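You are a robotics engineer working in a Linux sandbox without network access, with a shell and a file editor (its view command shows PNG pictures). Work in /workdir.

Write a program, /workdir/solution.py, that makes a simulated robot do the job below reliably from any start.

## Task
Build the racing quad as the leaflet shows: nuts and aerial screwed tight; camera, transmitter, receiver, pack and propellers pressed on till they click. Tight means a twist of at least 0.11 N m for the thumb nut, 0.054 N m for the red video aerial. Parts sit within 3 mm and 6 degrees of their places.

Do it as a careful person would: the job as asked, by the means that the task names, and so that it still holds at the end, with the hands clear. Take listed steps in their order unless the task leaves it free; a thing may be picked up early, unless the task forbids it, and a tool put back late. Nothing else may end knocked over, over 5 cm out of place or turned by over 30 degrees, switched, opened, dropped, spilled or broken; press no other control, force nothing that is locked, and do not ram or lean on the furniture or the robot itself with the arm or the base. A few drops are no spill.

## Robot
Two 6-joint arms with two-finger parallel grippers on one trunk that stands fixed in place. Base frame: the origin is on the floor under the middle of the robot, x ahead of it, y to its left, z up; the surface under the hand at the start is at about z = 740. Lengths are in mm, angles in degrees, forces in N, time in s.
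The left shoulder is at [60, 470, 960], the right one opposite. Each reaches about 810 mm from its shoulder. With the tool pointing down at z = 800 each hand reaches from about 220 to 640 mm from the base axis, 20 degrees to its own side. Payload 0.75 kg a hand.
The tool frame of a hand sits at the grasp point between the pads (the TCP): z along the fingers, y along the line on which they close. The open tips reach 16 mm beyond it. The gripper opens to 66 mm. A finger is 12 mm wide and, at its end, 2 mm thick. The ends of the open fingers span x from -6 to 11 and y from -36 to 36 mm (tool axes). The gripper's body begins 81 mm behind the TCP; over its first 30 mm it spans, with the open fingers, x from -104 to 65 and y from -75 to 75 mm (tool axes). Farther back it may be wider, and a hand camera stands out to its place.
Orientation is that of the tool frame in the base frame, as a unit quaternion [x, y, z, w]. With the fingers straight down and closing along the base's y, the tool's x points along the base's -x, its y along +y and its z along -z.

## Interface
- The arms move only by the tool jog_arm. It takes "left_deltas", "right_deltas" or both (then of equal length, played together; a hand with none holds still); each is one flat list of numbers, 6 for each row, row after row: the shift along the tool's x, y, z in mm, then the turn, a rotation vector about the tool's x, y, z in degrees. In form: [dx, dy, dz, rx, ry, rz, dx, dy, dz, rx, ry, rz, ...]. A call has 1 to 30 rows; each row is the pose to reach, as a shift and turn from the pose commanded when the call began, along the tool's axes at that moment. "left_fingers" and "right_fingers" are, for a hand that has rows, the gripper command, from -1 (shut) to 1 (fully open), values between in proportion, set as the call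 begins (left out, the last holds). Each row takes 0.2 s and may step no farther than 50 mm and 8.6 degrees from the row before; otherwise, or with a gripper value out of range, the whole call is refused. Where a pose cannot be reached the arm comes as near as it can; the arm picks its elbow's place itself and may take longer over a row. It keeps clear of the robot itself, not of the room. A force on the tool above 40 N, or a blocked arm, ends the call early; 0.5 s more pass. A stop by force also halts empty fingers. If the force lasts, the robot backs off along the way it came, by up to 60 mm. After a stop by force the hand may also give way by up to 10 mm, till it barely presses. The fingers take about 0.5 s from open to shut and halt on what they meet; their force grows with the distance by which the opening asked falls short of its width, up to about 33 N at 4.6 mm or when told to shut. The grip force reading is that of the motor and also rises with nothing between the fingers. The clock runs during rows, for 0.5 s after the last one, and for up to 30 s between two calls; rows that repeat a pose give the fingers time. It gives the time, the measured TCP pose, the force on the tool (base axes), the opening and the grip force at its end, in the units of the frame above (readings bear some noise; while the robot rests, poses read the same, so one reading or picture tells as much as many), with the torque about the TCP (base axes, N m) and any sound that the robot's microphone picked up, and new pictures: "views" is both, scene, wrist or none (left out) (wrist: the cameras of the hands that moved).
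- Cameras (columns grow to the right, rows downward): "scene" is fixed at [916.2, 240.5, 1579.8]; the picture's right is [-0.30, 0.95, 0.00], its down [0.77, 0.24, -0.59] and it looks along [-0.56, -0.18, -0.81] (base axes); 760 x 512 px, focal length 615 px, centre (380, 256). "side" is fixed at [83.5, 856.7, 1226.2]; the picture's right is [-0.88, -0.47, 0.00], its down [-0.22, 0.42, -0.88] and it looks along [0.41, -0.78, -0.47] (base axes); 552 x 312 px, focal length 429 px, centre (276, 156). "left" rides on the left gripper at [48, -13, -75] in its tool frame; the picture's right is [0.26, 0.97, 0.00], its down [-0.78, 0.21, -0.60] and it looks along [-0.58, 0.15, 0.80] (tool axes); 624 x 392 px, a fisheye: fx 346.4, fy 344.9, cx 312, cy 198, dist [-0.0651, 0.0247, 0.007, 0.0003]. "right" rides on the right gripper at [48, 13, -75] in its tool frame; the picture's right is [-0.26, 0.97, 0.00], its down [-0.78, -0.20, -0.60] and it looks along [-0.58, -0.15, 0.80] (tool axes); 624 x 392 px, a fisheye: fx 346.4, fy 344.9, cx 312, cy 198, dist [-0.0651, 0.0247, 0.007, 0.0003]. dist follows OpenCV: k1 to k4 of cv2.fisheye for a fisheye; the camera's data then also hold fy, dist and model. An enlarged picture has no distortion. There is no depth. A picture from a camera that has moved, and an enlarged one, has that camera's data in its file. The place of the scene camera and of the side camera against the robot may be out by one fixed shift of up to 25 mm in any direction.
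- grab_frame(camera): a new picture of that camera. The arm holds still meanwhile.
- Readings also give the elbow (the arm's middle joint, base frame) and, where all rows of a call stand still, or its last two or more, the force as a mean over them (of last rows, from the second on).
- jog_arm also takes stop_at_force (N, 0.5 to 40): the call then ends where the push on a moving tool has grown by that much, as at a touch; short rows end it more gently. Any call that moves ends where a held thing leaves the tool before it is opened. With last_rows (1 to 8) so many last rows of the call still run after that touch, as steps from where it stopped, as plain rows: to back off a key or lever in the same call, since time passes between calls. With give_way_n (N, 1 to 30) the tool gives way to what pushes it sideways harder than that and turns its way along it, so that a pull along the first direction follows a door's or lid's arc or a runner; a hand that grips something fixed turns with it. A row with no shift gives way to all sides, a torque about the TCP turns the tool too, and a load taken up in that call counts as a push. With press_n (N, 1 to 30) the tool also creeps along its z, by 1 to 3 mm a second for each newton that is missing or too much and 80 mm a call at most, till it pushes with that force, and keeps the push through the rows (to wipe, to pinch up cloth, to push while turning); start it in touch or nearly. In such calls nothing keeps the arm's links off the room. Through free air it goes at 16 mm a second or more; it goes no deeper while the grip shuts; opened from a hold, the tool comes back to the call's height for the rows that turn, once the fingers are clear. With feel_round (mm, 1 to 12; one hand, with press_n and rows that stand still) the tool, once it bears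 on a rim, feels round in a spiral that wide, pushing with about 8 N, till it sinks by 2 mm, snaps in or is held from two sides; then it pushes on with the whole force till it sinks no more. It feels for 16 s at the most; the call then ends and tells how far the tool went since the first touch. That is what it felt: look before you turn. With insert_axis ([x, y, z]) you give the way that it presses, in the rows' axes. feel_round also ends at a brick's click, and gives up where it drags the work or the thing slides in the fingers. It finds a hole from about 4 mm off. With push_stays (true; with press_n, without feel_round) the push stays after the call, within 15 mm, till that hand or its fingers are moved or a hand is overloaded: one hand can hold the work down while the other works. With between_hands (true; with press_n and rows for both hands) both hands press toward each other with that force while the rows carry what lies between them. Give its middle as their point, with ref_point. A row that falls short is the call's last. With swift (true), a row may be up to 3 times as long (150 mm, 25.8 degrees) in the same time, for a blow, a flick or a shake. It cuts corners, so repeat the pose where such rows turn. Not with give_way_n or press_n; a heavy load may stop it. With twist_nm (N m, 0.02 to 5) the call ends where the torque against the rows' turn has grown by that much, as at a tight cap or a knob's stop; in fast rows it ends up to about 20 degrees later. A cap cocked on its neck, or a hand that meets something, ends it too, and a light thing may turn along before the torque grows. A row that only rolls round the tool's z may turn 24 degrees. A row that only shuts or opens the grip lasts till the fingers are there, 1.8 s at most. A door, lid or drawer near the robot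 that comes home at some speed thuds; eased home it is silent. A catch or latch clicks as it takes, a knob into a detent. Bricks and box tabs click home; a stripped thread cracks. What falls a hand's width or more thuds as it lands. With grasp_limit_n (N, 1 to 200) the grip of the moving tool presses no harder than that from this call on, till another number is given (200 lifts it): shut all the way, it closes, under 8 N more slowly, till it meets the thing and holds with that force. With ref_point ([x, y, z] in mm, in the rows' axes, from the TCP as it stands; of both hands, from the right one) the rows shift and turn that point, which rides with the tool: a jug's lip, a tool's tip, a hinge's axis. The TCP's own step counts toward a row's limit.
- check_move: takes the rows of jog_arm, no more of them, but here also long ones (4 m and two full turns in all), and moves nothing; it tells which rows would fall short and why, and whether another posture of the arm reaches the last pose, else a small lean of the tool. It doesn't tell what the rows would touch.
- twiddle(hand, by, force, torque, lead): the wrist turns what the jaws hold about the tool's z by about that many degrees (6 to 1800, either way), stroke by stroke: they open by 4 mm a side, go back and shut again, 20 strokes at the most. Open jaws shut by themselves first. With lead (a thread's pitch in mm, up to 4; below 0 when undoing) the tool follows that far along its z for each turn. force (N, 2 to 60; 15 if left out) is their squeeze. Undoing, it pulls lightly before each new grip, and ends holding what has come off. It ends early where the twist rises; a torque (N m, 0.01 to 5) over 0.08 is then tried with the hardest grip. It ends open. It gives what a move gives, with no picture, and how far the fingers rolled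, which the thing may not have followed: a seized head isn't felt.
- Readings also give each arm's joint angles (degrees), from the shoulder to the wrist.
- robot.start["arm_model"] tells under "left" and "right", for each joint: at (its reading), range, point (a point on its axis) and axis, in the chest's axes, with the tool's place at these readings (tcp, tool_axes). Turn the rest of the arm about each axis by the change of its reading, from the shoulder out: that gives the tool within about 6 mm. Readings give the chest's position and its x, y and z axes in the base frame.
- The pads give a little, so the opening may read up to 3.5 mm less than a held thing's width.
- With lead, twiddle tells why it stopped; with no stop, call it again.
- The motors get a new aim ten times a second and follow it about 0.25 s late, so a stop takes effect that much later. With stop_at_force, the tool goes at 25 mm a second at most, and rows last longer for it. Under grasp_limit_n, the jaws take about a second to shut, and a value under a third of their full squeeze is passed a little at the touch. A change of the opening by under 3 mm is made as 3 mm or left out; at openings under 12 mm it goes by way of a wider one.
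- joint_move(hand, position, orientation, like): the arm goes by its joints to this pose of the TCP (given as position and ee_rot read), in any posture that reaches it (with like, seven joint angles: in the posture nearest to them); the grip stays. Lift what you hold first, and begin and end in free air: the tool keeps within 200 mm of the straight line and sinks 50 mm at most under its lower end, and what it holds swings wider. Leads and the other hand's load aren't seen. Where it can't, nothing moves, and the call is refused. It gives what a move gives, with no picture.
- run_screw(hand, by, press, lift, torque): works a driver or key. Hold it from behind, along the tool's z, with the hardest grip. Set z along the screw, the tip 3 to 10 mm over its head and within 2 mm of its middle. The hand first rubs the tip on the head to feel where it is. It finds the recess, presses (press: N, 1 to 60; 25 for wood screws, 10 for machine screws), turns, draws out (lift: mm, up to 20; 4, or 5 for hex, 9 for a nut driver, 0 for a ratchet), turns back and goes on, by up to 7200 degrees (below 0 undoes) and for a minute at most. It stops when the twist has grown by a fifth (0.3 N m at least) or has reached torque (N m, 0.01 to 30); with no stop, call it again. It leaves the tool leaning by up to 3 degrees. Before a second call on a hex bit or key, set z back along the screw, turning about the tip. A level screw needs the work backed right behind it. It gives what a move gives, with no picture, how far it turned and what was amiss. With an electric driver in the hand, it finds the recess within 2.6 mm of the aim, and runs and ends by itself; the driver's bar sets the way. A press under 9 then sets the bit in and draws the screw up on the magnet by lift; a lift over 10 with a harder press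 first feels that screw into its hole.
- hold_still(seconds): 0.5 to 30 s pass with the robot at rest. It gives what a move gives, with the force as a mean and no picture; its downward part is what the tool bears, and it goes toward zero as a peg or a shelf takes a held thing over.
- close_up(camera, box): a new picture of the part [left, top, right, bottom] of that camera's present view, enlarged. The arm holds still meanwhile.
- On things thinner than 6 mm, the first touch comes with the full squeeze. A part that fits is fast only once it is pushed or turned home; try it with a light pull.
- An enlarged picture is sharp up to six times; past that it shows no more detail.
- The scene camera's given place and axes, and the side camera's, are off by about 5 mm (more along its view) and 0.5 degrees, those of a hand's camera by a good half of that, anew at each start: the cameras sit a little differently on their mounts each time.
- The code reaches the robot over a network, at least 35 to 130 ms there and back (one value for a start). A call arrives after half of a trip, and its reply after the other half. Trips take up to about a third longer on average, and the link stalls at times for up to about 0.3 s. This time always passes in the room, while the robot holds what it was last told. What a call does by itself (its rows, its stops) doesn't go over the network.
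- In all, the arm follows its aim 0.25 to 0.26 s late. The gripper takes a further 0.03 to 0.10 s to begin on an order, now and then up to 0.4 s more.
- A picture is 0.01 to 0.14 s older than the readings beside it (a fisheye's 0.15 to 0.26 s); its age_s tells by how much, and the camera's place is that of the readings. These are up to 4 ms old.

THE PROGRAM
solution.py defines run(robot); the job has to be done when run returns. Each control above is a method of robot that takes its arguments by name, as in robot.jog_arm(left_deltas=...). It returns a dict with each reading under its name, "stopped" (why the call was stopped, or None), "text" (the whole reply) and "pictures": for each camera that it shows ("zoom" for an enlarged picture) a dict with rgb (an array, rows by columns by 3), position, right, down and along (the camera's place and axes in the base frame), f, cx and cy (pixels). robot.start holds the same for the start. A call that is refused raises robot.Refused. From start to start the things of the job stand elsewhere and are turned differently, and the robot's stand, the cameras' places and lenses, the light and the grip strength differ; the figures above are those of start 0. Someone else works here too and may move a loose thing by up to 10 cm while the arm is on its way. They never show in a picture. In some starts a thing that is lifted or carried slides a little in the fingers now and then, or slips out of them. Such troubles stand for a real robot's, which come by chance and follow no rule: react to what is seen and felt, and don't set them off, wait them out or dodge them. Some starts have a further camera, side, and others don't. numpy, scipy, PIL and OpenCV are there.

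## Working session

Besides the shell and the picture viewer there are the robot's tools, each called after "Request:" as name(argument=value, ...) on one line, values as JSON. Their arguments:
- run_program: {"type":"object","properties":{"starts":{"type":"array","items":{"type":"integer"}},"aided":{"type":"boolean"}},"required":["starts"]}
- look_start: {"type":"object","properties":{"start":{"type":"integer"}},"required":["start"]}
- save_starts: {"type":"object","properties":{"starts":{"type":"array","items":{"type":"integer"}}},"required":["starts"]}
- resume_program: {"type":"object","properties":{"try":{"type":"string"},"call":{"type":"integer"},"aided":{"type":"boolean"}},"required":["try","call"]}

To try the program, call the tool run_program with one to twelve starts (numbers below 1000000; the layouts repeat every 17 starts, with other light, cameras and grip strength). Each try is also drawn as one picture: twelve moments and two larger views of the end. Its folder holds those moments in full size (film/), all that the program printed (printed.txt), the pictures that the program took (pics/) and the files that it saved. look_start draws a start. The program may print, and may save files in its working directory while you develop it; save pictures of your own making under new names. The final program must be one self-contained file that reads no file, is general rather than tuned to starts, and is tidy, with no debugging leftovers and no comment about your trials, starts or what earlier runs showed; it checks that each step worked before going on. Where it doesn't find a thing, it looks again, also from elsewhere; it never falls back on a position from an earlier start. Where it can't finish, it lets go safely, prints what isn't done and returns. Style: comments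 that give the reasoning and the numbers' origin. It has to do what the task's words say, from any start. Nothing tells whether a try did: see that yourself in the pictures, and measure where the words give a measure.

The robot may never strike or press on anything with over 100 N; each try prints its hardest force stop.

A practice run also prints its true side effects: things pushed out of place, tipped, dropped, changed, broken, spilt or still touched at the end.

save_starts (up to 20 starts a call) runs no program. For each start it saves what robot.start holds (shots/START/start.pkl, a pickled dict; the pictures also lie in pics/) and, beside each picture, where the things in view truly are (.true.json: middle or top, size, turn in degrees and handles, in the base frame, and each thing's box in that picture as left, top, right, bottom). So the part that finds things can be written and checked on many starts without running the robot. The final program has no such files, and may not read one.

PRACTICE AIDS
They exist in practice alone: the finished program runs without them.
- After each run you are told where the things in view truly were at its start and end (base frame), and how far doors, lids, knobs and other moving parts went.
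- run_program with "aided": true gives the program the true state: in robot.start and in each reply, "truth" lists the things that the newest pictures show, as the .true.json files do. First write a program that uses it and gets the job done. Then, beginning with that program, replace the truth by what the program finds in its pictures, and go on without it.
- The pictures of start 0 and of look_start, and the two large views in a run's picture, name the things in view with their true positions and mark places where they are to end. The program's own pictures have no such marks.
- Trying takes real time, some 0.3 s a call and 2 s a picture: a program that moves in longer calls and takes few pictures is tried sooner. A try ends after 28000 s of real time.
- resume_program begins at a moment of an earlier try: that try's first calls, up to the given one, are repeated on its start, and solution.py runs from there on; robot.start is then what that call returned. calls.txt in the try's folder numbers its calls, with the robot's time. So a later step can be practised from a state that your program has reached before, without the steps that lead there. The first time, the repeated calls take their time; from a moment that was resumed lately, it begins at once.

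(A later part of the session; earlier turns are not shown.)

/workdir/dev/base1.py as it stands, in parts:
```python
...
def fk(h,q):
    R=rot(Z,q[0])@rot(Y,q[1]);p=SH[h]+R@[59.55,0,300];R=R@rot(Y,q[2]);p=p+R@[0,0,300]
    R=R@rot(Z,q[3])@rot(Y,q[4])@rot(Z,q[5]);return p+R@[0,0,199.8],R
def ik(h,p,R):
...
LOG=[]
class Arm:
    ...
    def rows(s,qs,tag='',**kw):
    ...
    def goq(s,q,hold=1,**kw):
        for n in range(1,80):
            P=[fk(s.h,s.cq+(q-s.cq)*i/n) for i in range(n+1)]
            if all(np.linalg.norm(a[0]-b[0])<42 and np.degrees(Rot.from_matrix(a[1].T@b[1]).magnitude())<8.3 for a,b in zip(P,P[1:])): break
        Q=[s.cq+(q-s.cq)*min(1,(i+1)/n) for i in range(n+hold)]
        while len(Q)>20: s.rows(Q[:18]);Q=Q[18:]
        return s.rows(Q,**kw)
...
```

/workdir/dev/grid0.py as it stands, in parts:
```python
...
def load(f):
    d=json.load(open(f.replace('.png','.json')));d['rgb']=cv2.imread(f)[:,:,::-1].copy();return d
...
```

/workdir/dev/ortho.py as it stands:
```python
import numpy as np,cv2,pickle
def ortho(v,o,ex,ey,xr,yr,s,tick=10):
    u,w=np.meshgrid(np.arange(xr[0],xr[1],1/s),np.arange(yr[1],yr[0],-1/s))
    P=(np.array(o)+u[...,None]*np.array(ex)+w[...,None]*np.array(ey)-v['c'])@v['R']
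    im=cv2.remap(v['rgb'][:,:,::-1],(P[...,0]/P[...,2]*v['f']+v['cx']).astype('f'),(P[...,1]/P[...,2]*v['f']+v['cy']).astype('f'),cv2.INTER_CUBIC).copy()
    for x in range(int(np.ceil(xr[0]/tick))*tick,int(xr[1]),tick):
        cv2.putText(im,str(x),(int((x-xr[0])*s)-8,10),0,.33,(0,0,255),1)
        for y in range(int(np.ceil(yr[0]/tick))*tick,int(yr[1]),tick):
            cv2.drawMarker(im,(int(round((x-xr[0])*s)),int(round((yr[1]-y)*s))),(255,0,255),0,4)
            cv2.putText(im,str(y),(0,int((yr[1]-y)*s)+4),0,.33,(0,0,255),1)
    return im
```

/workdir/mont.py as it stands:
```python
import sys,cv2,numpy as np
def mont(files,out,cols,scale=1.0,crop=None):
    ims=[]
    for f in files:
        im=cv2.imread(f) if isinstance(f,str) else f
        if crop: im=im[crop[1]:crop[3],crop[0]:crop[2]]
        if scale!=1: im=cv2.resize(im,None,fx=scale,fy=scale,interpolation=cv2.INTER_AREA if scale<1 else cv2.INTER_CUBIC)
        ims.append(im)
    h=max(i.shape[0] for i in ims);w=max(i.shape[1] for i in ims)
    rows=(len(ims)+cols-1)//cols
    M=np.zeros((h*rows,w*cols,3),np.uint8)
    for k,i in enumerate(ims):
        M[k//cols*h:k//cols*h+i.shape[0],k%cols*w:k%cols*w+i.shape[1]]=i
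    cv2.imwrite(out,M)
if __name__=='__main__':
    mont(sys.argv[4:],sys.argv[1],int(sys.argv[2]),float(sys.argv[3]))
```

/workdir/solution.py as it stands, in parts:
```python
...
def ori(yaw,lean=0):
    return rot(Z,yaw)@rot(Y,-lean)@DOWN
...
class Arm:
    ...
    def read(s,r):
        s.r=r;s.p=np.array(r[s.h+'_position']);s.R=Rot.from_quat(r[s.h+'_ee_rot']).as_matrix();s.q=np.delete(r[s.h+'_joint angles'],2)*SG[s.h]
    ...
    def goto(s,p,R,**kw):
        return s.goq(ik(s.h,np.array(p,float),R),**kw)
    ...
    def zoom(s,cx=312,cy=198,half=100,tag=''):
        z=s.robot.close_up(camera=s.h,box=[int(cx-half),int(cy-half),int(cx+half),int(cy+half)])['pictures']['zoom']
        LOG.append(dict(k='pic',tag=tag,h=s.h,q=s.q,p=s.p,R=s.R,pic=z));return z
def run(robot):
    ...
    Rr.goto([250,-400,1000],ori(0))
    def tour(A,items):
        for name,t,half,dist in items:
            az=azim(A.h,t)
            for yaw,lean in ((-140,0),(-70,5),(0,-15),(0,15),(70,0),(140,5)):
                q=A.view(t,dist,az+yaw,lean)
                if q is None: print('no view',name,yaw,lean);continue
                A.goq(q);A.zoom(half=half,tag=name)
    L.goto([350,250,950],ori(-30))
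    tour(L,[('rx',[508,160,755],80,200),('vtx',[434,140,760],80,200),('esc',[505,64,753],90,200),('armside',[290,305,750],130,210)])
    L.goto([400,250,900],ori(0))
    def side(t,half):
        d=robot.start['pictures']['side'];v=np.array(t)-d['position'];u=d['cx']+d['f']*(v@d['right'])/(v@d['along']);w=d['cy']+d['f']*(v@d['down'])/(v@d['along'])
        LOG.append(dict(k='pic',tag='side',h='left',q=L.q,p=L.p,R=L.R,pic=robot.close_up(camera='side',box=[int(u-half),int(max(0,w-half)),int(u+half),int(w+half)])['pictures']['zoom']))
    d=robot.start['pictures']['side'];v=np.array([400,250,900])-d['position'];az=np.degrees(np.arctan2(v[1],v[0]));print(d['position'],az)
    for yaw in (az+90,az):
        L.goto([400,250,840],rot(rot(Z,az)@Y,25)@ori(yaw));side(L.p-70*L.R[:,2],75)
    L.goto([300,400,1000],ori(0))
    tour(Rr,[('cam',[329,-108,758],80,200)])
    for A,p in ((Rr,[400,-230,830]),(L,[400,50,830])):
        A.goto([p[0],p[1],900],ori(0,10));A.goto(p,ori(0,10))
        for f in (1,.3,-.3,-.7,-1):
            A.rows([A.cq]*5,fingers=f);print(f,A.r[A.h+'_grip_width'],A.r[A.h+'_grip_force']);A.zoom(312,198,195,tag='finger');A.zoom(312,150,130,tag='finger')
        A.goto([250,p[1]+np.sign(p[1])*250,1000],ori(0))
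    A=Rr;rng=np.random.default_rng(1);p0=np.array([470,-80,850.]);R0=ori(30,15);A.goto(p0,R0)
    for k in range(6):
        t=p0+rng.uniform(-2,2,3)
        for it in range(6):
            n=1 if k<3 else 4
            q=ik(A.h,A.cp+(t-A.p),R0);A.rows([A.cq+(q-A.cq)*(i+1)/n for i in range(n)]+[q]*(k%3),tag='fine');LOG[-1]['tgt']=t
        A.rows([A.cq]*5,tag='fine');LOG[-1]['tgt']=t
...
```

View /workdir/pics/m.png

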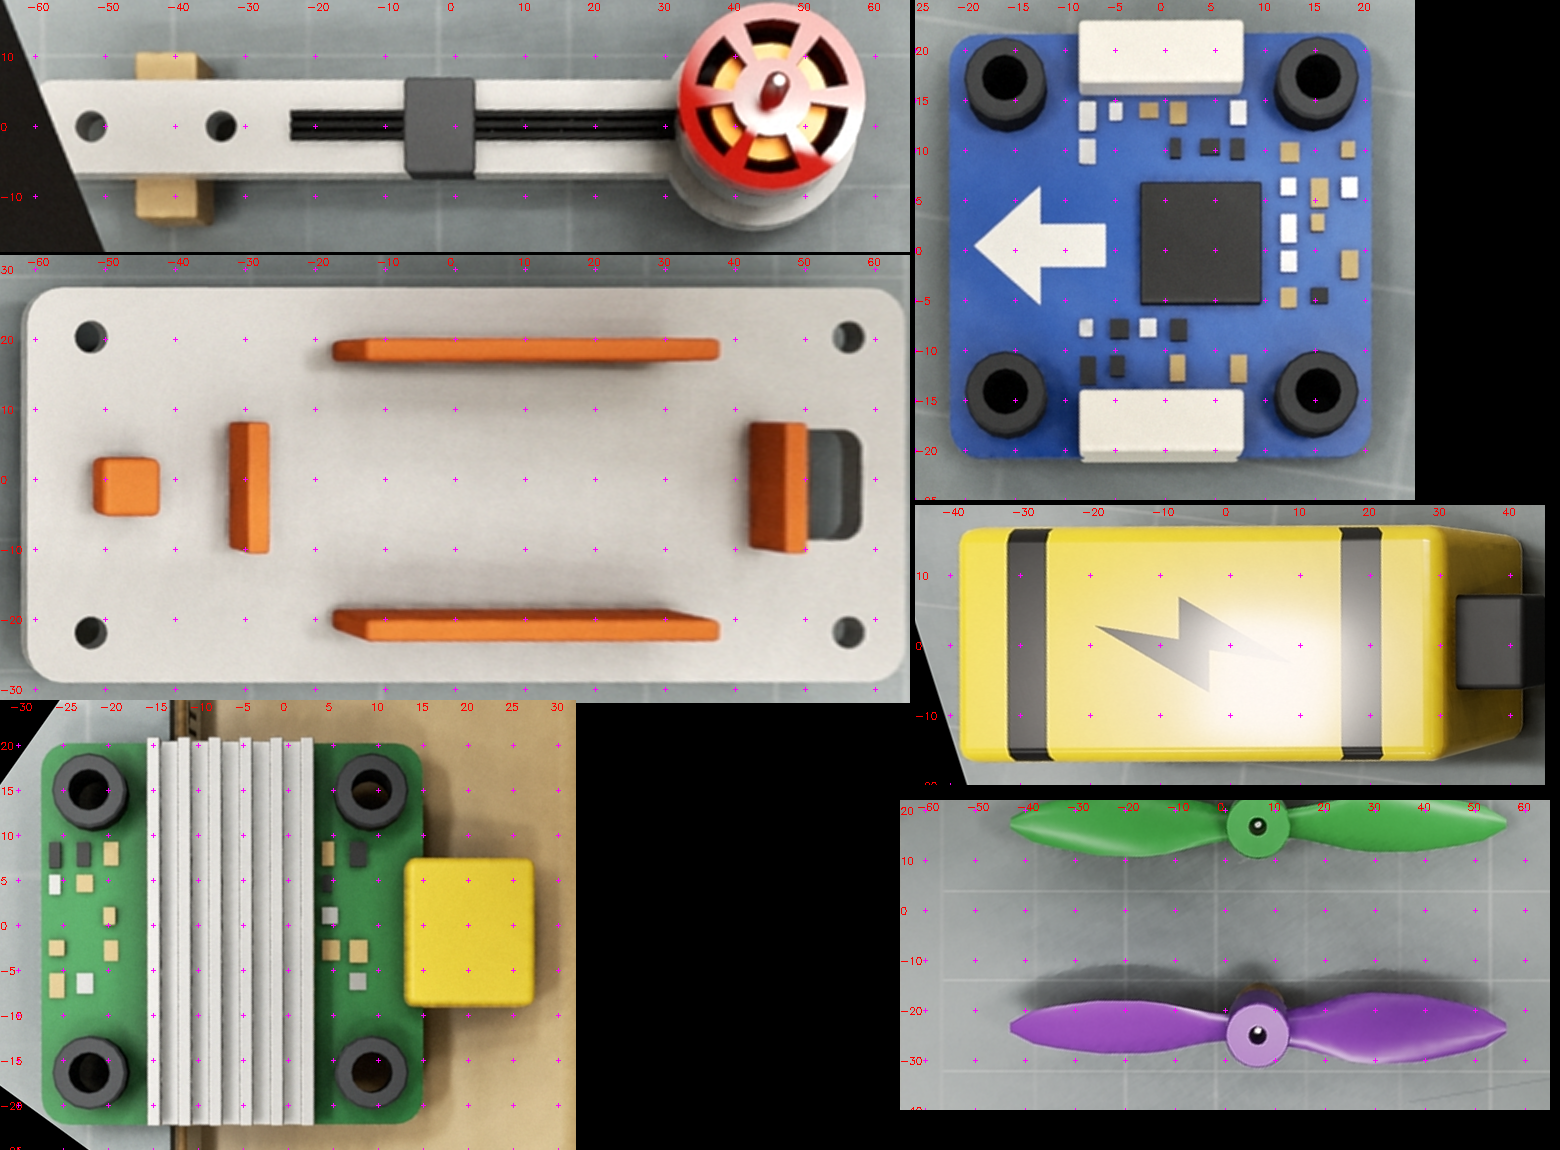

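```bash
cd /workdir; python3 - <<'E'
s=open('solution.py').read()
a=s.index("    L.goto([350,250,950]");b=s.index("    for A,p in ((Rr")
s=s[:a]+"    L.goto([300,400,1000],ori(0))\n"+s[b:]
s=s.replace("A.zoom(312,198,195,","A.zoom(312,196,190,")
open('solution.py','w').write(s)
E
```

```text
(no output)
```

Request:
run_program(starts=[3])

```text
start 3: the program ran to its end; ended at 119 s after 111 calls; force stops 0; side effects: none; picture: runs/008_start3/film.png
truly, at the start (base frame, mm): motor arm middle [290.0, 305.0, 750.0], turned -90.0 degrees; motor arm middle [404.0, 246.0, 768.0], turned -90.0 degrees; motor arm middle [446.0, 246.0, 768.0], turned -90.0 degrees; motor arm middle [488.0, 246.0, 768.0], turned -90.0 degrees; speed controller middle [505.0, 64.0, 753.0], turned -53.0 degrees; flight controller middle [612.0, 50.0, 753.0], turned 115.0 degrees; top plate middle [570.0, 254.0, 763.0], turned 0.0 degrees; nose camera middle [329.0, -108.0, 758.0], turned -171.0 degrees; video transmitter middle [434.0, 140.0, 760.0], turned -96.0 degrees; thumb nut middle [493.0, -231.0, 754.0], turned -16.0 degrees; thumb nut middle [371.0, -120.0, 754.0], turned -134.0 degrees; thumb nut middle [331.0, -3.0, 754.0], turned 49.0 degrees; thumb nut middle [497.0, -188.0, 754.0], turned 100.0 degrees; satellite receiver middle [508.0, 160.0, 755.0], turned -166.0 degrees; yellow race pack middle [613.0, -132.0, 762.0], turned 175.0 degrees; red video aerial middle [560.0, -320.0, 786.0], turned -90.0 degrees
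truly, at the end (base frame, mm): motor arm middle [290.0, 305.0, 750.0], turned -90.0 degrees; motor arm middle [404.0, 246.0, 768.0], turned -90.0 degrees; motor arm middle [446.0, 246.0, 768.0], turned -90.0 degrees; motor arm middle [488.0, 246.0, 768.0], turned -90.0 degrees; speed controller middle [505.0, 64.0, 753.0], turned -53.0 degrees; flight controller middle [612.0, 50.0, 753.0], turned 115.0 degrees; top plate middle [570.0, 254.0, 763.0], turned 0.0 degrees; nose camera middle [329.0, -108.0, 758.0], turned -171.0 degrees; video transmitter middle [434.0, 140.0, 760.0], turned -96.0 degrees; thumb nut middle [493.0, -231.0, 754.0], turned -16.0 degrees; thumb nut middle [371.0, -120.0, 754.0], turned -134.0 degrees; thumb nut middle [331.0, -3.0, 754.0], turned 49.0 degrees; thumb nut middle [497.0, -188.0, 754.0], turned 100.0 degrees; satellite receiver middle [508.0, 160.0, 755.0], turned -166.0 degrees; yellow race pack middle [613.0, -132.0, 762.0], turned 175.0 degrees; red video aerial middle [560.0, -320.0, 786.0], turned -90.0 degrees
1 66.0 0.1
0.3 42.9 0.1
-0.3 23.1 0.0
-0.7 9.9 0.1
-1 0.0 24.2
1 66.0 0.1
0.3 42.9 0.2
-0.3 23.1 0.1
-0.7 9.9 0.1
-1 0.0 24.5
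```

```bash
cd /workdir; python3 - <<'E'
import pickle,numpy as np,sys
sys.path.insert(0,'dev')
from base1 import *
from mont import mont
np.set_printoptions(precision=1,suppress=True,linewidth=200)
L=pickle.load(open('runs/008_start3/log.pkl','rb'))
M=[l for l in L if l['tag']=='fine']
for k in range(6): print(*[l['p']-l['tgt'] for l in M[7*k:7*k+7]])
M=[l for l in L if l['tag']=='down']
print(*[l['p']-M[0]['p'] for l in M])
P=[l['pic']['rgb'][:,:,::-1] for l in L if l['tag']=='finger']
S=[l['pic']['rgb'][:,:,::-1] for l in pickle.load(open('runs/007_start3/log.pkl','rb')) if l['tag']=='side']
mont([P[0],P[4],P[8],P[10],S[0],S[1]],'pics/m3.png',3,.85)
E
```

```text
[ 2.   1.  -0.7] [ 2.3  1.2 -0.6] [-0.5 -0.4 -4.7] [-1.5 -1.4 -5.1] [-0.2 -0.5  0. ] [0.4 0.4 1.5] [0.6 0.6 1.9]
[-0.8  2.8  0.9] [ 0.6  0.2 -0.8] [ 0.6  0.2 -0.8] [ 0.5  0.1 -0.7] [ 0.5 -0.  -0.6] [ 0.4 -0.1 -0.5] [ 0.2 -0.2 -0.4]
[ 0.6 -0.7 -0.8] [ 0.7 -0.6 -0.7] [-0.7 -0.6 -0.5] [-1.2 -1.  -0.3] [-0.3  0.2  2.4] [-0.2  0.4  2.8] [0.2 0.6 3.2]
[ 0.3  1.1 -0.3] [ 0.2  1.1 -0.3] [-0.7  0.5 -1.6] [-1.1 -0.3 -2.3] [-1.6 -0.7 -2.1] [-0.5 -1.6 -0.3] [-0.1 -1.5  0.5]
[1.7 1.2 7.5] [2.3 2.5 6. ] [-0.5 -0.1 -2.4] [-0.5 -0.2 -2.5] [-1.2 -1.4 -2.4] [-1.  -1.  -0.6] [-0.7 -0.8 -0.2]
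[ 0.4  0.4 -0.3] [ 0.7  0.1 -0. ] [0.7 0.1 0.2] [ 0.6 -0.   0.2] [ 0.1 -0.7 -0.4] [-0.  -0.8 -0.3] [-0.1 -0.8 -0.2]
[0. 0. 0.] [0.1 0.  0.1] [0.2 0.2 0.2] [1.1 1.2 0.4] [1.  1.2 0.4] [1.2 1.4 0.3] [1.3 1.6 0.3] [1.4 1.7 0.2] [1.7 1.8 0.2] [ 1.9  2.2 -0.6] [ 1.4  1.9 -1.5] [ 1.5  2.  -1.7] [ 1.7  2.3 -1.8] [ 1.8  2.5 -2.6] [ 1.8  2.6 -2.8] [ 1.7  2.5 -3. ] [ 1.5  2.  -4.3] [ 1.5  2.  -4.4] [ 1.2  1.8 -4.6] [ 0.6  1.3 -4.7] [ 0.4  1.  -4.8] [-0.1  0.5 -4.8] [-0.3  0.2 -4.6] [-0.4  0.1 -4.6] [-0.5  0.  -4.6] [-0.7 -0.1 -4.4] [-0.5 -0.2 -3.6] [-0.6 -0.4 -3.1] [-0.5 -0.2 -2.8] [-0.6 -0.3 -2.6]
```

View /workdir/pics/m3.png

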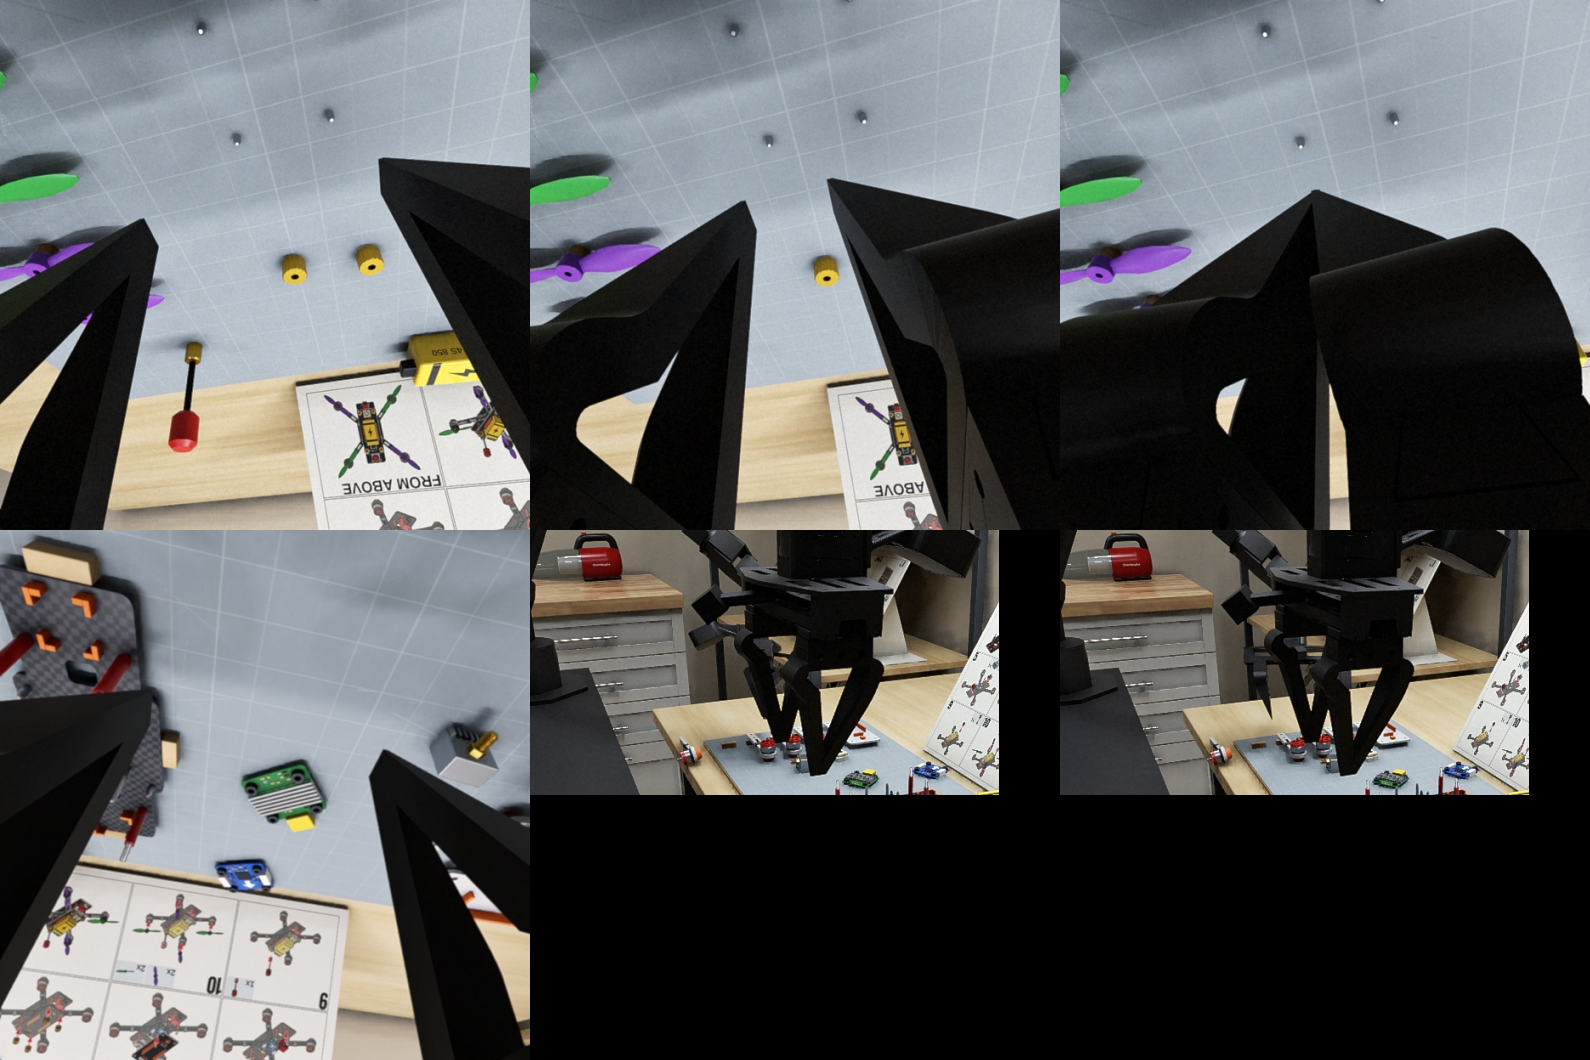

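```bash
cd /workdir
python3 - <<'E'
import pickle,numpy as np,sys
sys.path.insert(0,'dev')
from base1 import *
from scipy.optimize import least_squares
np.set_printoptions(precision=2,suppress=True,linewidth=200,floatmode='fixed',sign=' ')
L=pickle.load(open('runs/008_start3/log.pkl','rb'))
def fine(l):
    def r(q):
        p,R=fk(l['h'],q);return np.r_[(q-l['q'])/.03,(p-l['p'])/.06,Rot.from_matrix(R@l['R'].T).as_rotvec(degrees=True)/.04]
    o=least_squares(r,l['q']);return o.x,o.cost
M=[l for l in L if l['tag'] in('fine','down')]
q0=M[0]['cq'];print(q0)
for l in M[:21]+M[42:72:2]:
    q,c=fine(l);print(l['cq']-q0,q-q0,round(c,1))
E
```

```text
[44.97 41.03 69.90 -4.70 54.65 17.20]
[ 0.00  0.00  0.00  0.00  0.00  0.00] [-0.08 -0.45  0.60  0.32  0.18 -0.19] 2.3
[ 0.07 -0.48  0.75 -0.04 -0.27  0.11] [-0.08 -0.40  0.49  0.30  0.23 -0.08] 2.5
[ 0.16 -1.02  1.63 -0.08 -0.60  0.24] [ 0.03 -0.42  1.28  0.20 -0.06  0.19] 0.8
[ 0.15 -1.25  1.10 -0.04  0.16  0.15] [ 0.05 -0.40  1.26  0.16  0.39  0.20] 9.9
[ 0.13 -1.20 -0.01  0.03  1.22  0.03] [ 0.03 -0.45  0.30  0.17  1.43  0.10] 5.5
[ 0.15 -1.09 -0.21  0.03  1.31  0.04] [ 0.05 -0.43 -0.03  0.18  1.63  0.10] 3.2
[ 0.15 -1.09 -0.21  0.03  1.31  0.04] [ 0.06 -0.42 -0.11  0.18  1.66  0.10] 3.3
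[-0.19 -1.32  0.36  0.11  0.94 -0.31] [-0.00 -0.44 -0.10  0.20  1.63 -0.19] 2.9
[-0.46 -1.53  0.94  0.17  0.55 -0.59] [-0.30 -0.47  0.31  0.20  1.24 -0.42] 4.8
[-0.43 -1.70  1.09  0.16  0.57 -0.55] [-0.30 -0.47  0.31  0.22  1.24 -0.49] 5.0
[-0.39 -1.87  1.24  0.15  0.60 -0.51] [-0.30 -0.52  0.39  0.22  1.21 -0.49] 4.2
[-0.36 -2.00  1.34  0.15  0.63 -0.47] [-0.31 -0.54  0.39  0.22  1.22 -0.49] 4.2
[-0.32 -2.11  1.42  0.13  0.66 -0.43] [-0.31 -0.56  0.40  0.23  1.26 -0.49] 4.5
[-0.32 -2.11  1.42  0.13  0.66 -0.43] [-0.31 -0.60  0.45  0.23  1.27 -0.49] 6.1
[-0.21 -2.18  1.38  0.11  0.79 -0.32] [-0.31 -0.64  0.51  0.23  1.25 -0.49] 3.8
[-0.11 -2.22  1.29  0.09  0.93 -0.21] [-0.31 -0.63  0.49  0.23  1.24 -0.49] 3.7
[-0.00 -2.28  1.25  0.06  1.03 -0.11] [-0.19 -0.69  0.51  0.19  1.54 -0.28] 3.4
[-0.01 -2.13  0.86  0.07  1.26 -0.13] [-0.19 -0.73  0.51  0.23  1.75 -0.28] 2.1
[-0.02 -1.82  0.24  0.09  1.57 -0.18] [-0.16 -0.75  0.03  0.21  2.03 -0.28] 9.8
[-0.06 -1.62  0.37  0.09  1.25 -0.19] [-0.16 -0.77  0.01  0.21  2.04 -0.28] 5.7
[-0.06 -1.62  0.37  0.09  1.25 -0.19] [-0.18 -0.76 -0.09  0.23  2.04 -0.29] 5.7
[-0.13 -2.00  1.99  0.04  0.00 -0.15] [-0.24 -1.17  1.48  0.22  0.73 -0.39] 2.8
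[-0.13 -1.85  2.12  0.02 -0.28 -0.13] [-0.23 -1.18  1.49  0.20  0.65 -0.28] 5.2
[-0.13 -1.69  2.24  0.01 -0.55 -0.10] [-0.23 -1.17  1.49  0.22  0.26 -0.17] 4.1
[-0.13 -1.53  2.36 -0.01 -0.83 -0.07] [-0.23 -1.16  1.52  0.22  0.06 -0.17] 6.6
[-0.13 -1.38  2.47 -0.02 -1.10 -0.04] [-0.24 -1.17  1.58  0.22 -0.15 -0.11] 2.6
[-0.13 -1.21  2.59 -0.04 -1.38 -0.01] [-0.22 -1.15  1.92  0.22 -0.66 -0.10] 4.7
[-0.13 -1.05  2.70 -0.06 -1.65  0.02] [-0.21 -1.15  2.01  0.19 -0.94 -0.08] 2.5
[-0.13 -0.89  2.80 -0.08 -1.92  0.04] [-0.20 -1.11  2.17  0.20 -1.28 -0.08] 3.4
[-0.13 -1.05  2.70 -0.06 -1.65  0.02] [-0.22 -0.98  2.20  0.18 -1.25  0.02] 6.9
[-0.13 -1.21  2.59 -0.04 -1.38 -0.01] [-0.21 -0.96  2.21  0.18 -1.16 -0.01] 3.5
[-0.13 -1.38  2.47 -0.02 -1.10 -0.04] [-0.20 -0.96  2.19  0.17 -0.78 -0.00] 6.1
[-0.13 -1.53  2.36 -0.01 -0.83 -0.07] [-0.22 -0.97  2.10  0.22 -0.34 -0.08] 4.2
[-0.13 -1.69  2.24  0.01 -0.55 -0.10] [-0.21 -0.94  2.03  0.20 -0.15 -0.08] 4.3
[-0.13 -1.85  2.12  0.02 -0.28 -0.13] [-0.20 -0.95  1.80  0.16  0.25 -0.09] 7.0
[-0.13 -2.00  1.99  0.04  0.00 -0.15] [-0.20 -0.97  1.69  0.17  0.46 -0.09] 3.9
```

```bash
cd /workdir; cat dev/base1.py > solution.py; cat >> solution.py <<'E'
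def run(robot):
  try:
    L=Arm(robot,'left');A=Arm(robot,'right')
    L.goto([250,400,1000],ori(0))
    for tag,p0,R0 in (('far',[470,-80,880.],ori(30,15)),('near',[330,-330,880.],ori(30,0))):
        A.goto(p0,R0);q0=A.cq.copy();amp=np.array([.8,2.6,1.8,1.4,1.4,1.4])
        seq=list(np.linspace(0,1,6))+list(np.linspace(1,-1,21))[1:]+[-1,-1]+list(np.linspace(-1,1,21))[1:]+[1,1,0,0,-1,-1,0,0,1,1]
        for a in seq: A.rows([q0+amp*a],tag=tag)
    p0=np.array([450,-170,800.]);R0=ori(30,0)
    A.goto(p0+[0,0,60],R0,fingers=-1);A.goto(p0,R0);A.zoom(312,110,100,'press')
    for z in range(780,715,-5):
        A.rows([ik(A.h,np.array([450,-170,z]),R0)]*2,tag='press')
        if z%20==0: A.zoom(312,110,100,'press')
    A.goto(p0,R0,tag='up')
    A.goto(p0-[0,0,25],R0,tag='up')
    r=A.rows([ik(A.h,np.array([450,-170,z]),R0) for z in range(773,735,-2)],tag='stop',stop_at_force=4);print(r['text'][:330])
    for i in range(2):
        r=robot.jog_arm(right_deltas=[0]*12);print(r['right_position'],r['right_ft_force'])
    for n in (5,15,25):
        r=robot.jog_arm(right_deltas=[0]*6*10,press_n=n,push_stays=True);print(n,r['time_s'],r['stopped'],r['right_position'],r['right_mean force'],r['right_torque'],r['right_joint angles'])
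    r=robot.jog_arm(right_deltas=[0]*6*5,press_n=10);print(r['text'][-700:])
    for i in range(3):
        r=robot.jog_arm(right_deltas=[0,0,-10,0,0,0]*2);print(r['right_position'],r['right_ft_force'])
  finally:
    pickle.dump(LOG,open('log.pkl','wb'))
E
```

```text
(no output)
```

Request:
run_program(starts=[5])

```text
start 5: the program ran to its end; ended at 135 s after 151 calls; force stops 1, the hardest at 40 N; side effects: none; picture: runs/009_start5/film.png
truly, at the start (base frame, mm): motor arm middle [316.0, 328.0, 756.0], turned 94.0 degrees; motor arm middle [531.0, 217.0, 765.0], turned -77.0 degrees; motor arm middle [446.0, 346.0, 768.0], turned -90.0 degrees; motor arm middle [488.0, 346.0, 768.0], turned -90.0 degrees; speed controller middle [318.0, 232.0, 752.0], turned 93.0 degrees; flight controller middle [458.0, 197.0, 753.0], turned 69.0 degrees; top plate middle [353.0, 225.0, 763.0], turned -88.0 degrees; nose camera middle [319.0, 167.0, 754.0], turned -179.0 degrees; video transmitter middle [608.0, 136.0, 760.0], turned 38.0 degrees; thumb nut middle [594.0, 23.0, 754.0], turned -133.0 degrees; thumb nut middle [398.0, -156.0, 754.0], turned -173.0 degrees; thumb nut middle [382.0, 178.0, 754.0], turned 57.0 degrees; thumb nut middle [559.0, -305.0, 754.0], turned -106.0 degrees; satellite receiver middle [594.0, -42.0, 755.0], turned 8.0 degrees; yellow race pack middle [483.0, -103.0, 762.0], turned -59.0 degrees; red video aerial middle [560.0, -220.0, 786.0], turned -90.0 degrees
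truly, at the end (base frame, mm): motor arm middle [316.0, 328.0, 756.0], turned 94.0 degrees; motor arm middle [531.0, 218.0, 765.0], turned -77.0 degrees; motor arm middle [446.0, 346.0, 768.0], turned -90.0 degrees; motor arm middle [488.0, 346.0, 768.0], turned -90.0 degrees; speed controller middle [319.0, 232.0, 752.0], turned 93.0 degrees; flight controller middle [458.0, 197.0, 753.0], turned 69.0 degrees; top plate middle [354.0, 225.0, 763.0], turned -88.0 degrees; nose camera middle [319.0, 167.0, 754.0], turned -179.0 degrees; video transmitter middle [609.0, 137.0, 760.0], turned 38.0 degrees; thumb nut middle [594.0, 23.0, 754.0], turned -133.0 degrees; thumb nut middle [398.0, -156.0, 754.0], turned -172.0 degrees; thumb nut middle [382.0, 178.0, 754.0], turned 57.0 degrees; thumb nut middle [559.0, -305.0, 754.0], turned -106.0 degrees; satellite receiver middle [594.0, -42.0, 755.0], turned 9.0 degrees; yellow race pack middle [484.0, -103.0, 762.0], turned -59.0 degrees; red video aerial middle [560.0, -220.0, 786.0], turned -90.0 degrees
STOP stopped in row 2 (right hand): the force on the tool passed its limit at 40 N (the readings are from after the stop); the commanded pose is now the measured one
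time_s: 120.5
left_position: [248.6, 398.6, 999.9]
left_ee_rot: [-0.003, 1.0, -0.003, -0.001]
left_ft_force: [-1.1, 0.0, 0.3]
left_torque: [0.0, 0.0, -0.02]
left_grip_width: 66.1
left_grip_force: 0.1
left_joint angles: [20.3, -29.1, 0.0, 129.0, 0.4, 80.1, 20.5]
left_elbow: [-28.1, 503.0, 1251.1]
right_position: [454.1, -166.2, 7
[454.2, -166.1, 767.9] [-0.3, 0.0, 0.8]
[454.1, -166.1, 767.7] [-0.1, 0.5, 1.2]
5 125.1 None [453.8, -166.1, 765.5] [-2.18, -1.77, 7.36] [0.03, -0.06, -0.01] [37.6, 43.1, 0.0, 82.1, 0.1, 53.7, 7.4]
15 127.6 None [454.0, -166.1, 765.3] [-6.16, -4.56, 15.06] [-0.03, 0.1, 0.01] [37.6, 43.2, 0.0, 82.1, 0.1, 53.6, 7.4]
25 130.2 None [454.2, -166.0, 765.1] [-11.4, -9.02, 24.81] [-0.15, 0.25, 0.01] [37.6, 43.2, 0.0, 82.1, 0.1, 53.5, 7.4]
: [0.03, -0.01, -0.01]
left_grip_width: 66.1
left_grip_force: 0.1
left_joint angles: [20.3, -29.1, 0.0, 129.0, 0.4, 80.1, 20.5]
left_elbow: [-28.1, 503.0, 1251.1]
right_position: [454.0, -166.1, 765.4]
right_ee_rot: [-0.26, 0.966, 0.004, 0.009]
right_ft_force: [-2.0, -0.8, 4.7]
right_mean force: [-3.88, -2.73, 12.11]
right_torque: [0.03, 0.05, 0.0]
right_grip_width: 0.0
right_grip_force: 0.2
right_joint angles: [37.6, 43.2, 0.0, 82.0, 0.1, 53.7, 7.4]
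right_elbow: [257.1, -318.0, 1137.9]
right joints allow a turn about the tool's z of: [160.0, -180.0]
chest position: [-0.1, -0.2, 960.1]
chest axes: [[1.0, 0.0, 0.0001], [0.0, 1.0, 0.0], [-0.0001, 0.0, 1.0]]
stops so far: 1, the hardest at 40 N
[451.8, -168.0, 765.8] [0.3, 0.2, -1.6]
[449.9, -169.5, 770.8] [1.5, 1.1, -1.6]
[449.6, -169.6, 780.8] [1.9, 1.5, -2.2]
```

```bash
cd /workdir; cat > dev/idlib.py <<'E'
import pickle,numpy as np,sys,cv2
sys.path.insert(0,'dev')
from base1 import *
from scipy.optimize import least_squares
np.set_printoptions(precision=2,suppress=True,linewidth=200,floatmode='fixed',sign=' ')
def fine(l):
    def r(q):
        p,R=fk(l['h'],q);return np.r_[(q-l['q'])/.03,(p-l['p'])/.06,Rot.from_matrix(R@l['R'].T).as_rotvec(degrees=True)/.04]
    return least_squares(r,l['q']).x
def jac(h,q):
    p,R=fk(h,q);J=np.zeros((6,6))
    for j in range(6):
        p2,R2=fk(h,q+np.eye(6)[j]*1e-3);J[:,j]=np.r_[(p2-p)/1000,Rot.from_matrix(R2@R.T).as_rotvec()]/np.radians(1e-3)
    return J
def plot(series,w=400,h=300):
    im=np.full((h,w,3),255,np.uint8);xs=np.concatenate([s[0] for s in series]);ys=np.concatenate([s[1] for s in series])
    x0,x1,y0,y1=xs.min(),xs.max(),ys.min(),ys.max()
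    f=lambda x,y:(int(30+(x-x0)/(x1-x0+1e-9)*(w-40)),int(h-20-(y-y0)/(y1-y0+1e-9)*(h-30)))
    for (x,y),c in zip(series,[(255,0,0),(0,0,255),(0,150,0),(0,0,0),(200,0,200),(0,160,200)]):
        P=[f(a,b) for a,b in zip(x,y)];cv2.polylines(im,[np.array(P)],False,c,1,cv2.LINE_AA)
        for p in P: cv2.circle(im,p,2,c,-1)
    for t,p in ((y1,(0,12)),(y0,(0,h-22)),(x0,(25,h-4)),(x1,(w-45,h-4))): cv2.putText(im,f'{t:.2f}',p,0,.4,(0,0,0))
    return im
E
python3 - <<'E'
exec(open('dev/idlib.py').read())
from mont import mont
L=pickle.load(open('runs/009_start5/log.pkl','rb'))
S={}
for tag in ('far','near'):
    M=[l for l in L if l['tag']==tag];C=np.array([l['cq'] for l in M]);Q=np.array([fine(l) for l in M]);S[tag]=(C-C[0],Q-C[0])
    T=np.array([jac(l['h'],l['q']).T@np.r_[l['F'],l['T']] for l in M])
    print(tag,C[0],[np.polyfit(np.radians(C-Q)[:,j],T[:,j],1).round(1).tolist() for j in range(6)])
mont([plot([(S[t][0][:,j],S[t][1][:,j]) for t in S]) for j in range(6)],'pics/m4.png',3)
for l in L:
    if l['k']=='move' and l['tag'] in('press','up','stop'): print(fk('right',l['cq'])[0][2].round(),l['p'],l['F'],l['cq']-fine(l),jac(l['h'],l['q']).T@np.r_[l['F'],l['T']])
E
```

```text
far [44.92 37.35 69.98 -4.49 58.23 16.80] [[-13.8, 0.0], [-25.5, -0.1], [-15.4, 0.1], [-5.5, -0.0], [14.6, 0.1], [-1.0, 0.0]]
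near [ 27.41   0.79 125.93   0.00  53.28  -2.59] [[-7.2, 0.0], [-34.1, 0.0], [-29.5, -0.1], [-4.9, -0.0], [-7.2, -0.1], [-1.0, 0.0]]
780.0 [ 451.50 -167.80  786.30] [-0.4, 0.5, 1.2] [ 0.02  0.44  0.58 -0.32 -0.72  0.14] [ 0.27 -0.52 -0.23  0.16  0.07  0.05]
775.0 [ 451.30 -168.40  781.50] [-0.6, -0.4, 1.2] [ 0.06  0.43  0.63 -0.33 -0.96  0.16] [ 0.01 -0.39  0.04  0.05  0.22  0.01]
770.0 [ 451.50 -168.10  776.30] [0.2, 1.5, 0.6] [ 0.04  0.44  0.59 -0.32 -0.82  0.15] [ 0.53 -0.40 -0.45  0.20 -0.12  0.00]
765.0 [ 451.50 -167.90  770.60] [0.2, -0.2, 0.4] [ 0.03  0.33  0.64 -0.33 -0.80  0.15] [-0.17 -0.10 -0.00 -0.02  0.10  0.03]
760.0 [ 451.40 -167.90  766.10] [0.5, -0.7, 0.3] [ 0.02  0.41  0.59 -0.33 -0.82  0.15] [-0.46 -0.08 -0.00 -0.15  0.07  0.03]
755.0 [ 451.40 -168.00  765.60] [-4.5, -4.5, 11.3] [ 0.03  0.95  0.57 -0.33 -1.33  0.15] [-0.42 -4.24 -0.30 -0.11  1.38  0.01]
750.0 [ 451.70 -167.90  765.30] [-10.4, -8.8, 20.8] [ 0.04  1.49  0.59 -0.33 -1.86  0.16] [-0.32 -7.45  0.15 -0.07  2.89  0.01]
745.0 [ 451.90 -167.90  765.10] [-13.6, -10.5, 27.5] [ 0.04  2.06  0.57 -0.29 -2.41  0.15] [-0.02 -9.96 -0.06  0.01  3.71  0.01]
740.0 [ 452.60 -167.40  765.70] [1.2, 0.8, 1.0] [-0.03  2.73  0.51 -0.09 -2.76  0.16] [-0.01 -0.70 -0.70 -0.04 -0.21 -0.04]
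735.0 [ 452.90 -167.20  765.60] [-2.7, 0.2, 7.0] [-0.03  3.35  0.41 -0.08 -3.14  0.16] [ 0.95 -2.94 -0.84  0.29  0.53 -0.05]
730.0 [ 453.00 -167.10  765.40] [-6.6, -5.2, 14.8] [-0.03  3.97  0.29 -0.06 -3.57  0.16] [-0.03 -5.46 -0.28 -0.00  1.89 -0.01]
725.0 [ 453.10 -167.00  765.30] [-9.9, -7.8, 21.8] [-0.02  4.58  0.21 -0.10 -4.10  0.17] [-0.05 -8.05 -0.39 -0.00  2.78 -0.02]
720.0 [ 453.20 -166.90  765.10] [-14.2, -11.2, 29.1] [-0.03  5.21  0.06 -0.09 -4.51  0.16] [ -0.07 -10.52  -0.07  -0.04   3.94  -0.03]
800.0 [ 447.90 -170.60  813.30] [-0.5, 0.6, -1.9] [-0.05  1.22  0.62 -0.12 -2.61  0.16] [ 0.39  0.87  0.43  0.14 -0.07 -0.01]
775.0 [ 453.30 -166.60  806.50] [0.1, -0.8, 1.4] [-0.05  3.21  0.86 -0.09 -2.94  0.15] [-0.37 -0.59 -0.18 -0.11  0.12  0.03]
737.0 [ 454.10 -166.20  768.50] [0.1, 0.3, 0.9] [-0.03  3.45  0.43 -0.09 -2.79  0.16] [ 0.11 -0.42 -0.25  0.04  0.02 -0.02]
```

View /workdir/pics/m4.png

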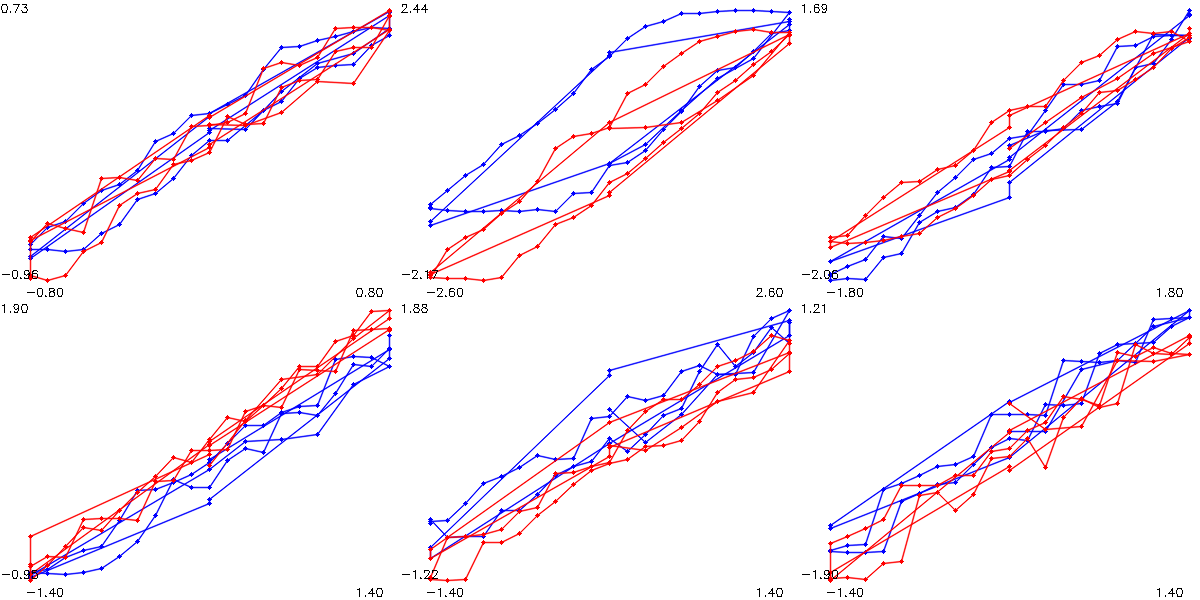

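```bash
cd /workdir
cat dev/base1.py > solution.py; cat >> solution.py <<'E'
def run(robot):
  try:
    L=Arm(robot,'left');A=Arm(robot,'right')
    L.goto([250,400,1000],ori(0))
    p0=np.array([470,-80,900.]);A.goto(p0,ori(30,15));q0=A.cq.copy()
    for j in (4,0,3,2,1):
        e=np.eye(6)[j]
        A.rows([A.cq-e,A.cq-2*e,A.cq-e,A.cq,A.cq],tag=f'j{j}')
        for st,n,rows in ((.1,10,1),(.1,8,3),(.4,8,1),(.4,6,3),(-.15,14,1)):
            for i in range(n): A.rows([A.cq+e*st]*rows,tag=f'j{j}')
        A.goq(q0)
  finally:
    pickle.dump(LOG,open('log.pkl','wb'))
E
```

```text
(no output)
```

Request:
run_program(starts=[5])

```text
start 5: the program ran to its end; ended at 224 s after 242 calls; force stops 0; side effects: none; picture: runs/010_start5/film.png
truly, at the start (base frame, mm): motor arm middle [316.0, 328.0, 756.0], turned 94.0 degrees; motor arm middle [531.0, 217.0, 765.0], turned -77.0 degrees; motor arm middle [446.0, 346.0, 768.0], turned -90.0 degrees; motor arm middle [488.0, 346.0, 768.0], turned -90.0 degrees; speed controller middle [318.0, 232.0, 752.0], turned 93.0 degrees; flight controller middle [458.0, 197.0, 753.0], turned 69.0 degrees; top plate middle [353.0, 225.0, 763.0], turned -88.0 degrees; nose camera middle [319.0, 167.0, 754.0], turned -179.0 degrees; video transmitter middle [608.0, 136.0, 760.0], turned 38.0 degrees; thumb nut middle [594.0, 23.0, 754.0], turned -133.0 degrees; thumb nut middle [398.0, -156.0, 754.0], turned -173.0 degrees; thumb nut middle [382.0, 178.0, 754.0], turned 57.0 degrees; thumb nut middle [559.0, -305.0, 754.0], turned -106.0 degrees; satellite receiver middle [594.0, -42.0, 755.0], turned 8.0 degrees; yellow race pack middle [483.0, -103.0, 762.0], turned -59.0 degrees; red video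 aerial middle [560.0, -220.0, 786.0], turned -90.0 degrees
truly, at the end (base frame, mm): motor arm middle [316.0, 328.0, 756.0], turned 94.0 degrees; motor arm middle [531.0, 217.0, 765.0], turned -77.0 degrees; motor arm middle [446.0, 346.0, 768.0], turned -90.0 degrees; motor arm middle [488.0, 346.0, 768.0], turned -90.0 degrees; speed controller middle [318.0, 232.0, 752.0], turned 93.0 degrees; flight controller middle [458.0, 197.0, 753.0], turned 69.0 degrees; top plate middle [353.0, 225.0, 763.0], turned -88.0 degrees; nose camera middle [319.0, 167.0, 754.0], turned -179.0 degrees; video transmitter middle [608.0, 136.0, 760.0], turned 38.0 degrees; thumb nut middle [594.0, 23.0, 754.0], turned -133.0 degrees; thumb nut middle [398.0, -156.0, 754.0], turned -172.0 degrees; thumb nut middle [382.0, 178.0, 754.0], turned 57.0 degrees; thumb nut middle [559.0, -305.0, 754.0], turned -106.0 degrees; satellite receiver middle [594.0, -42.0, 755.0], turned 9.0 degrees; yellow race pack middle [538.0, -172.0, 762.0], turned -71.0 degrees; red video aerial middle [560.0, -220.0, 786.0], turned -90.0 degrees
```

```bash
cd /workdir; python3 - <<'E'
exec(open('dev/idlib.py').read())
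from mont import mont
L=pickle.load(open('runs/010_start5/log.pkl','rb'))
ims=[]
for j in (4,0,3,2,1):
    M=[l for l in L if l['tag']==f'j{j}'];C=np.array([l['cq'] for l in M]);Q=np.array([fine(l) for l in M]);E=Q-C
    im=plot([(np.arange(len(M)),E[:,k]-E[0,k]) for k in range(6)],520,330);cv2.putText(im,f'j{j}',(250,20),0,.6,0);ims.append(im)
mont(ims,'pics/m4.png',3)
E
```

```text
(no output)
```

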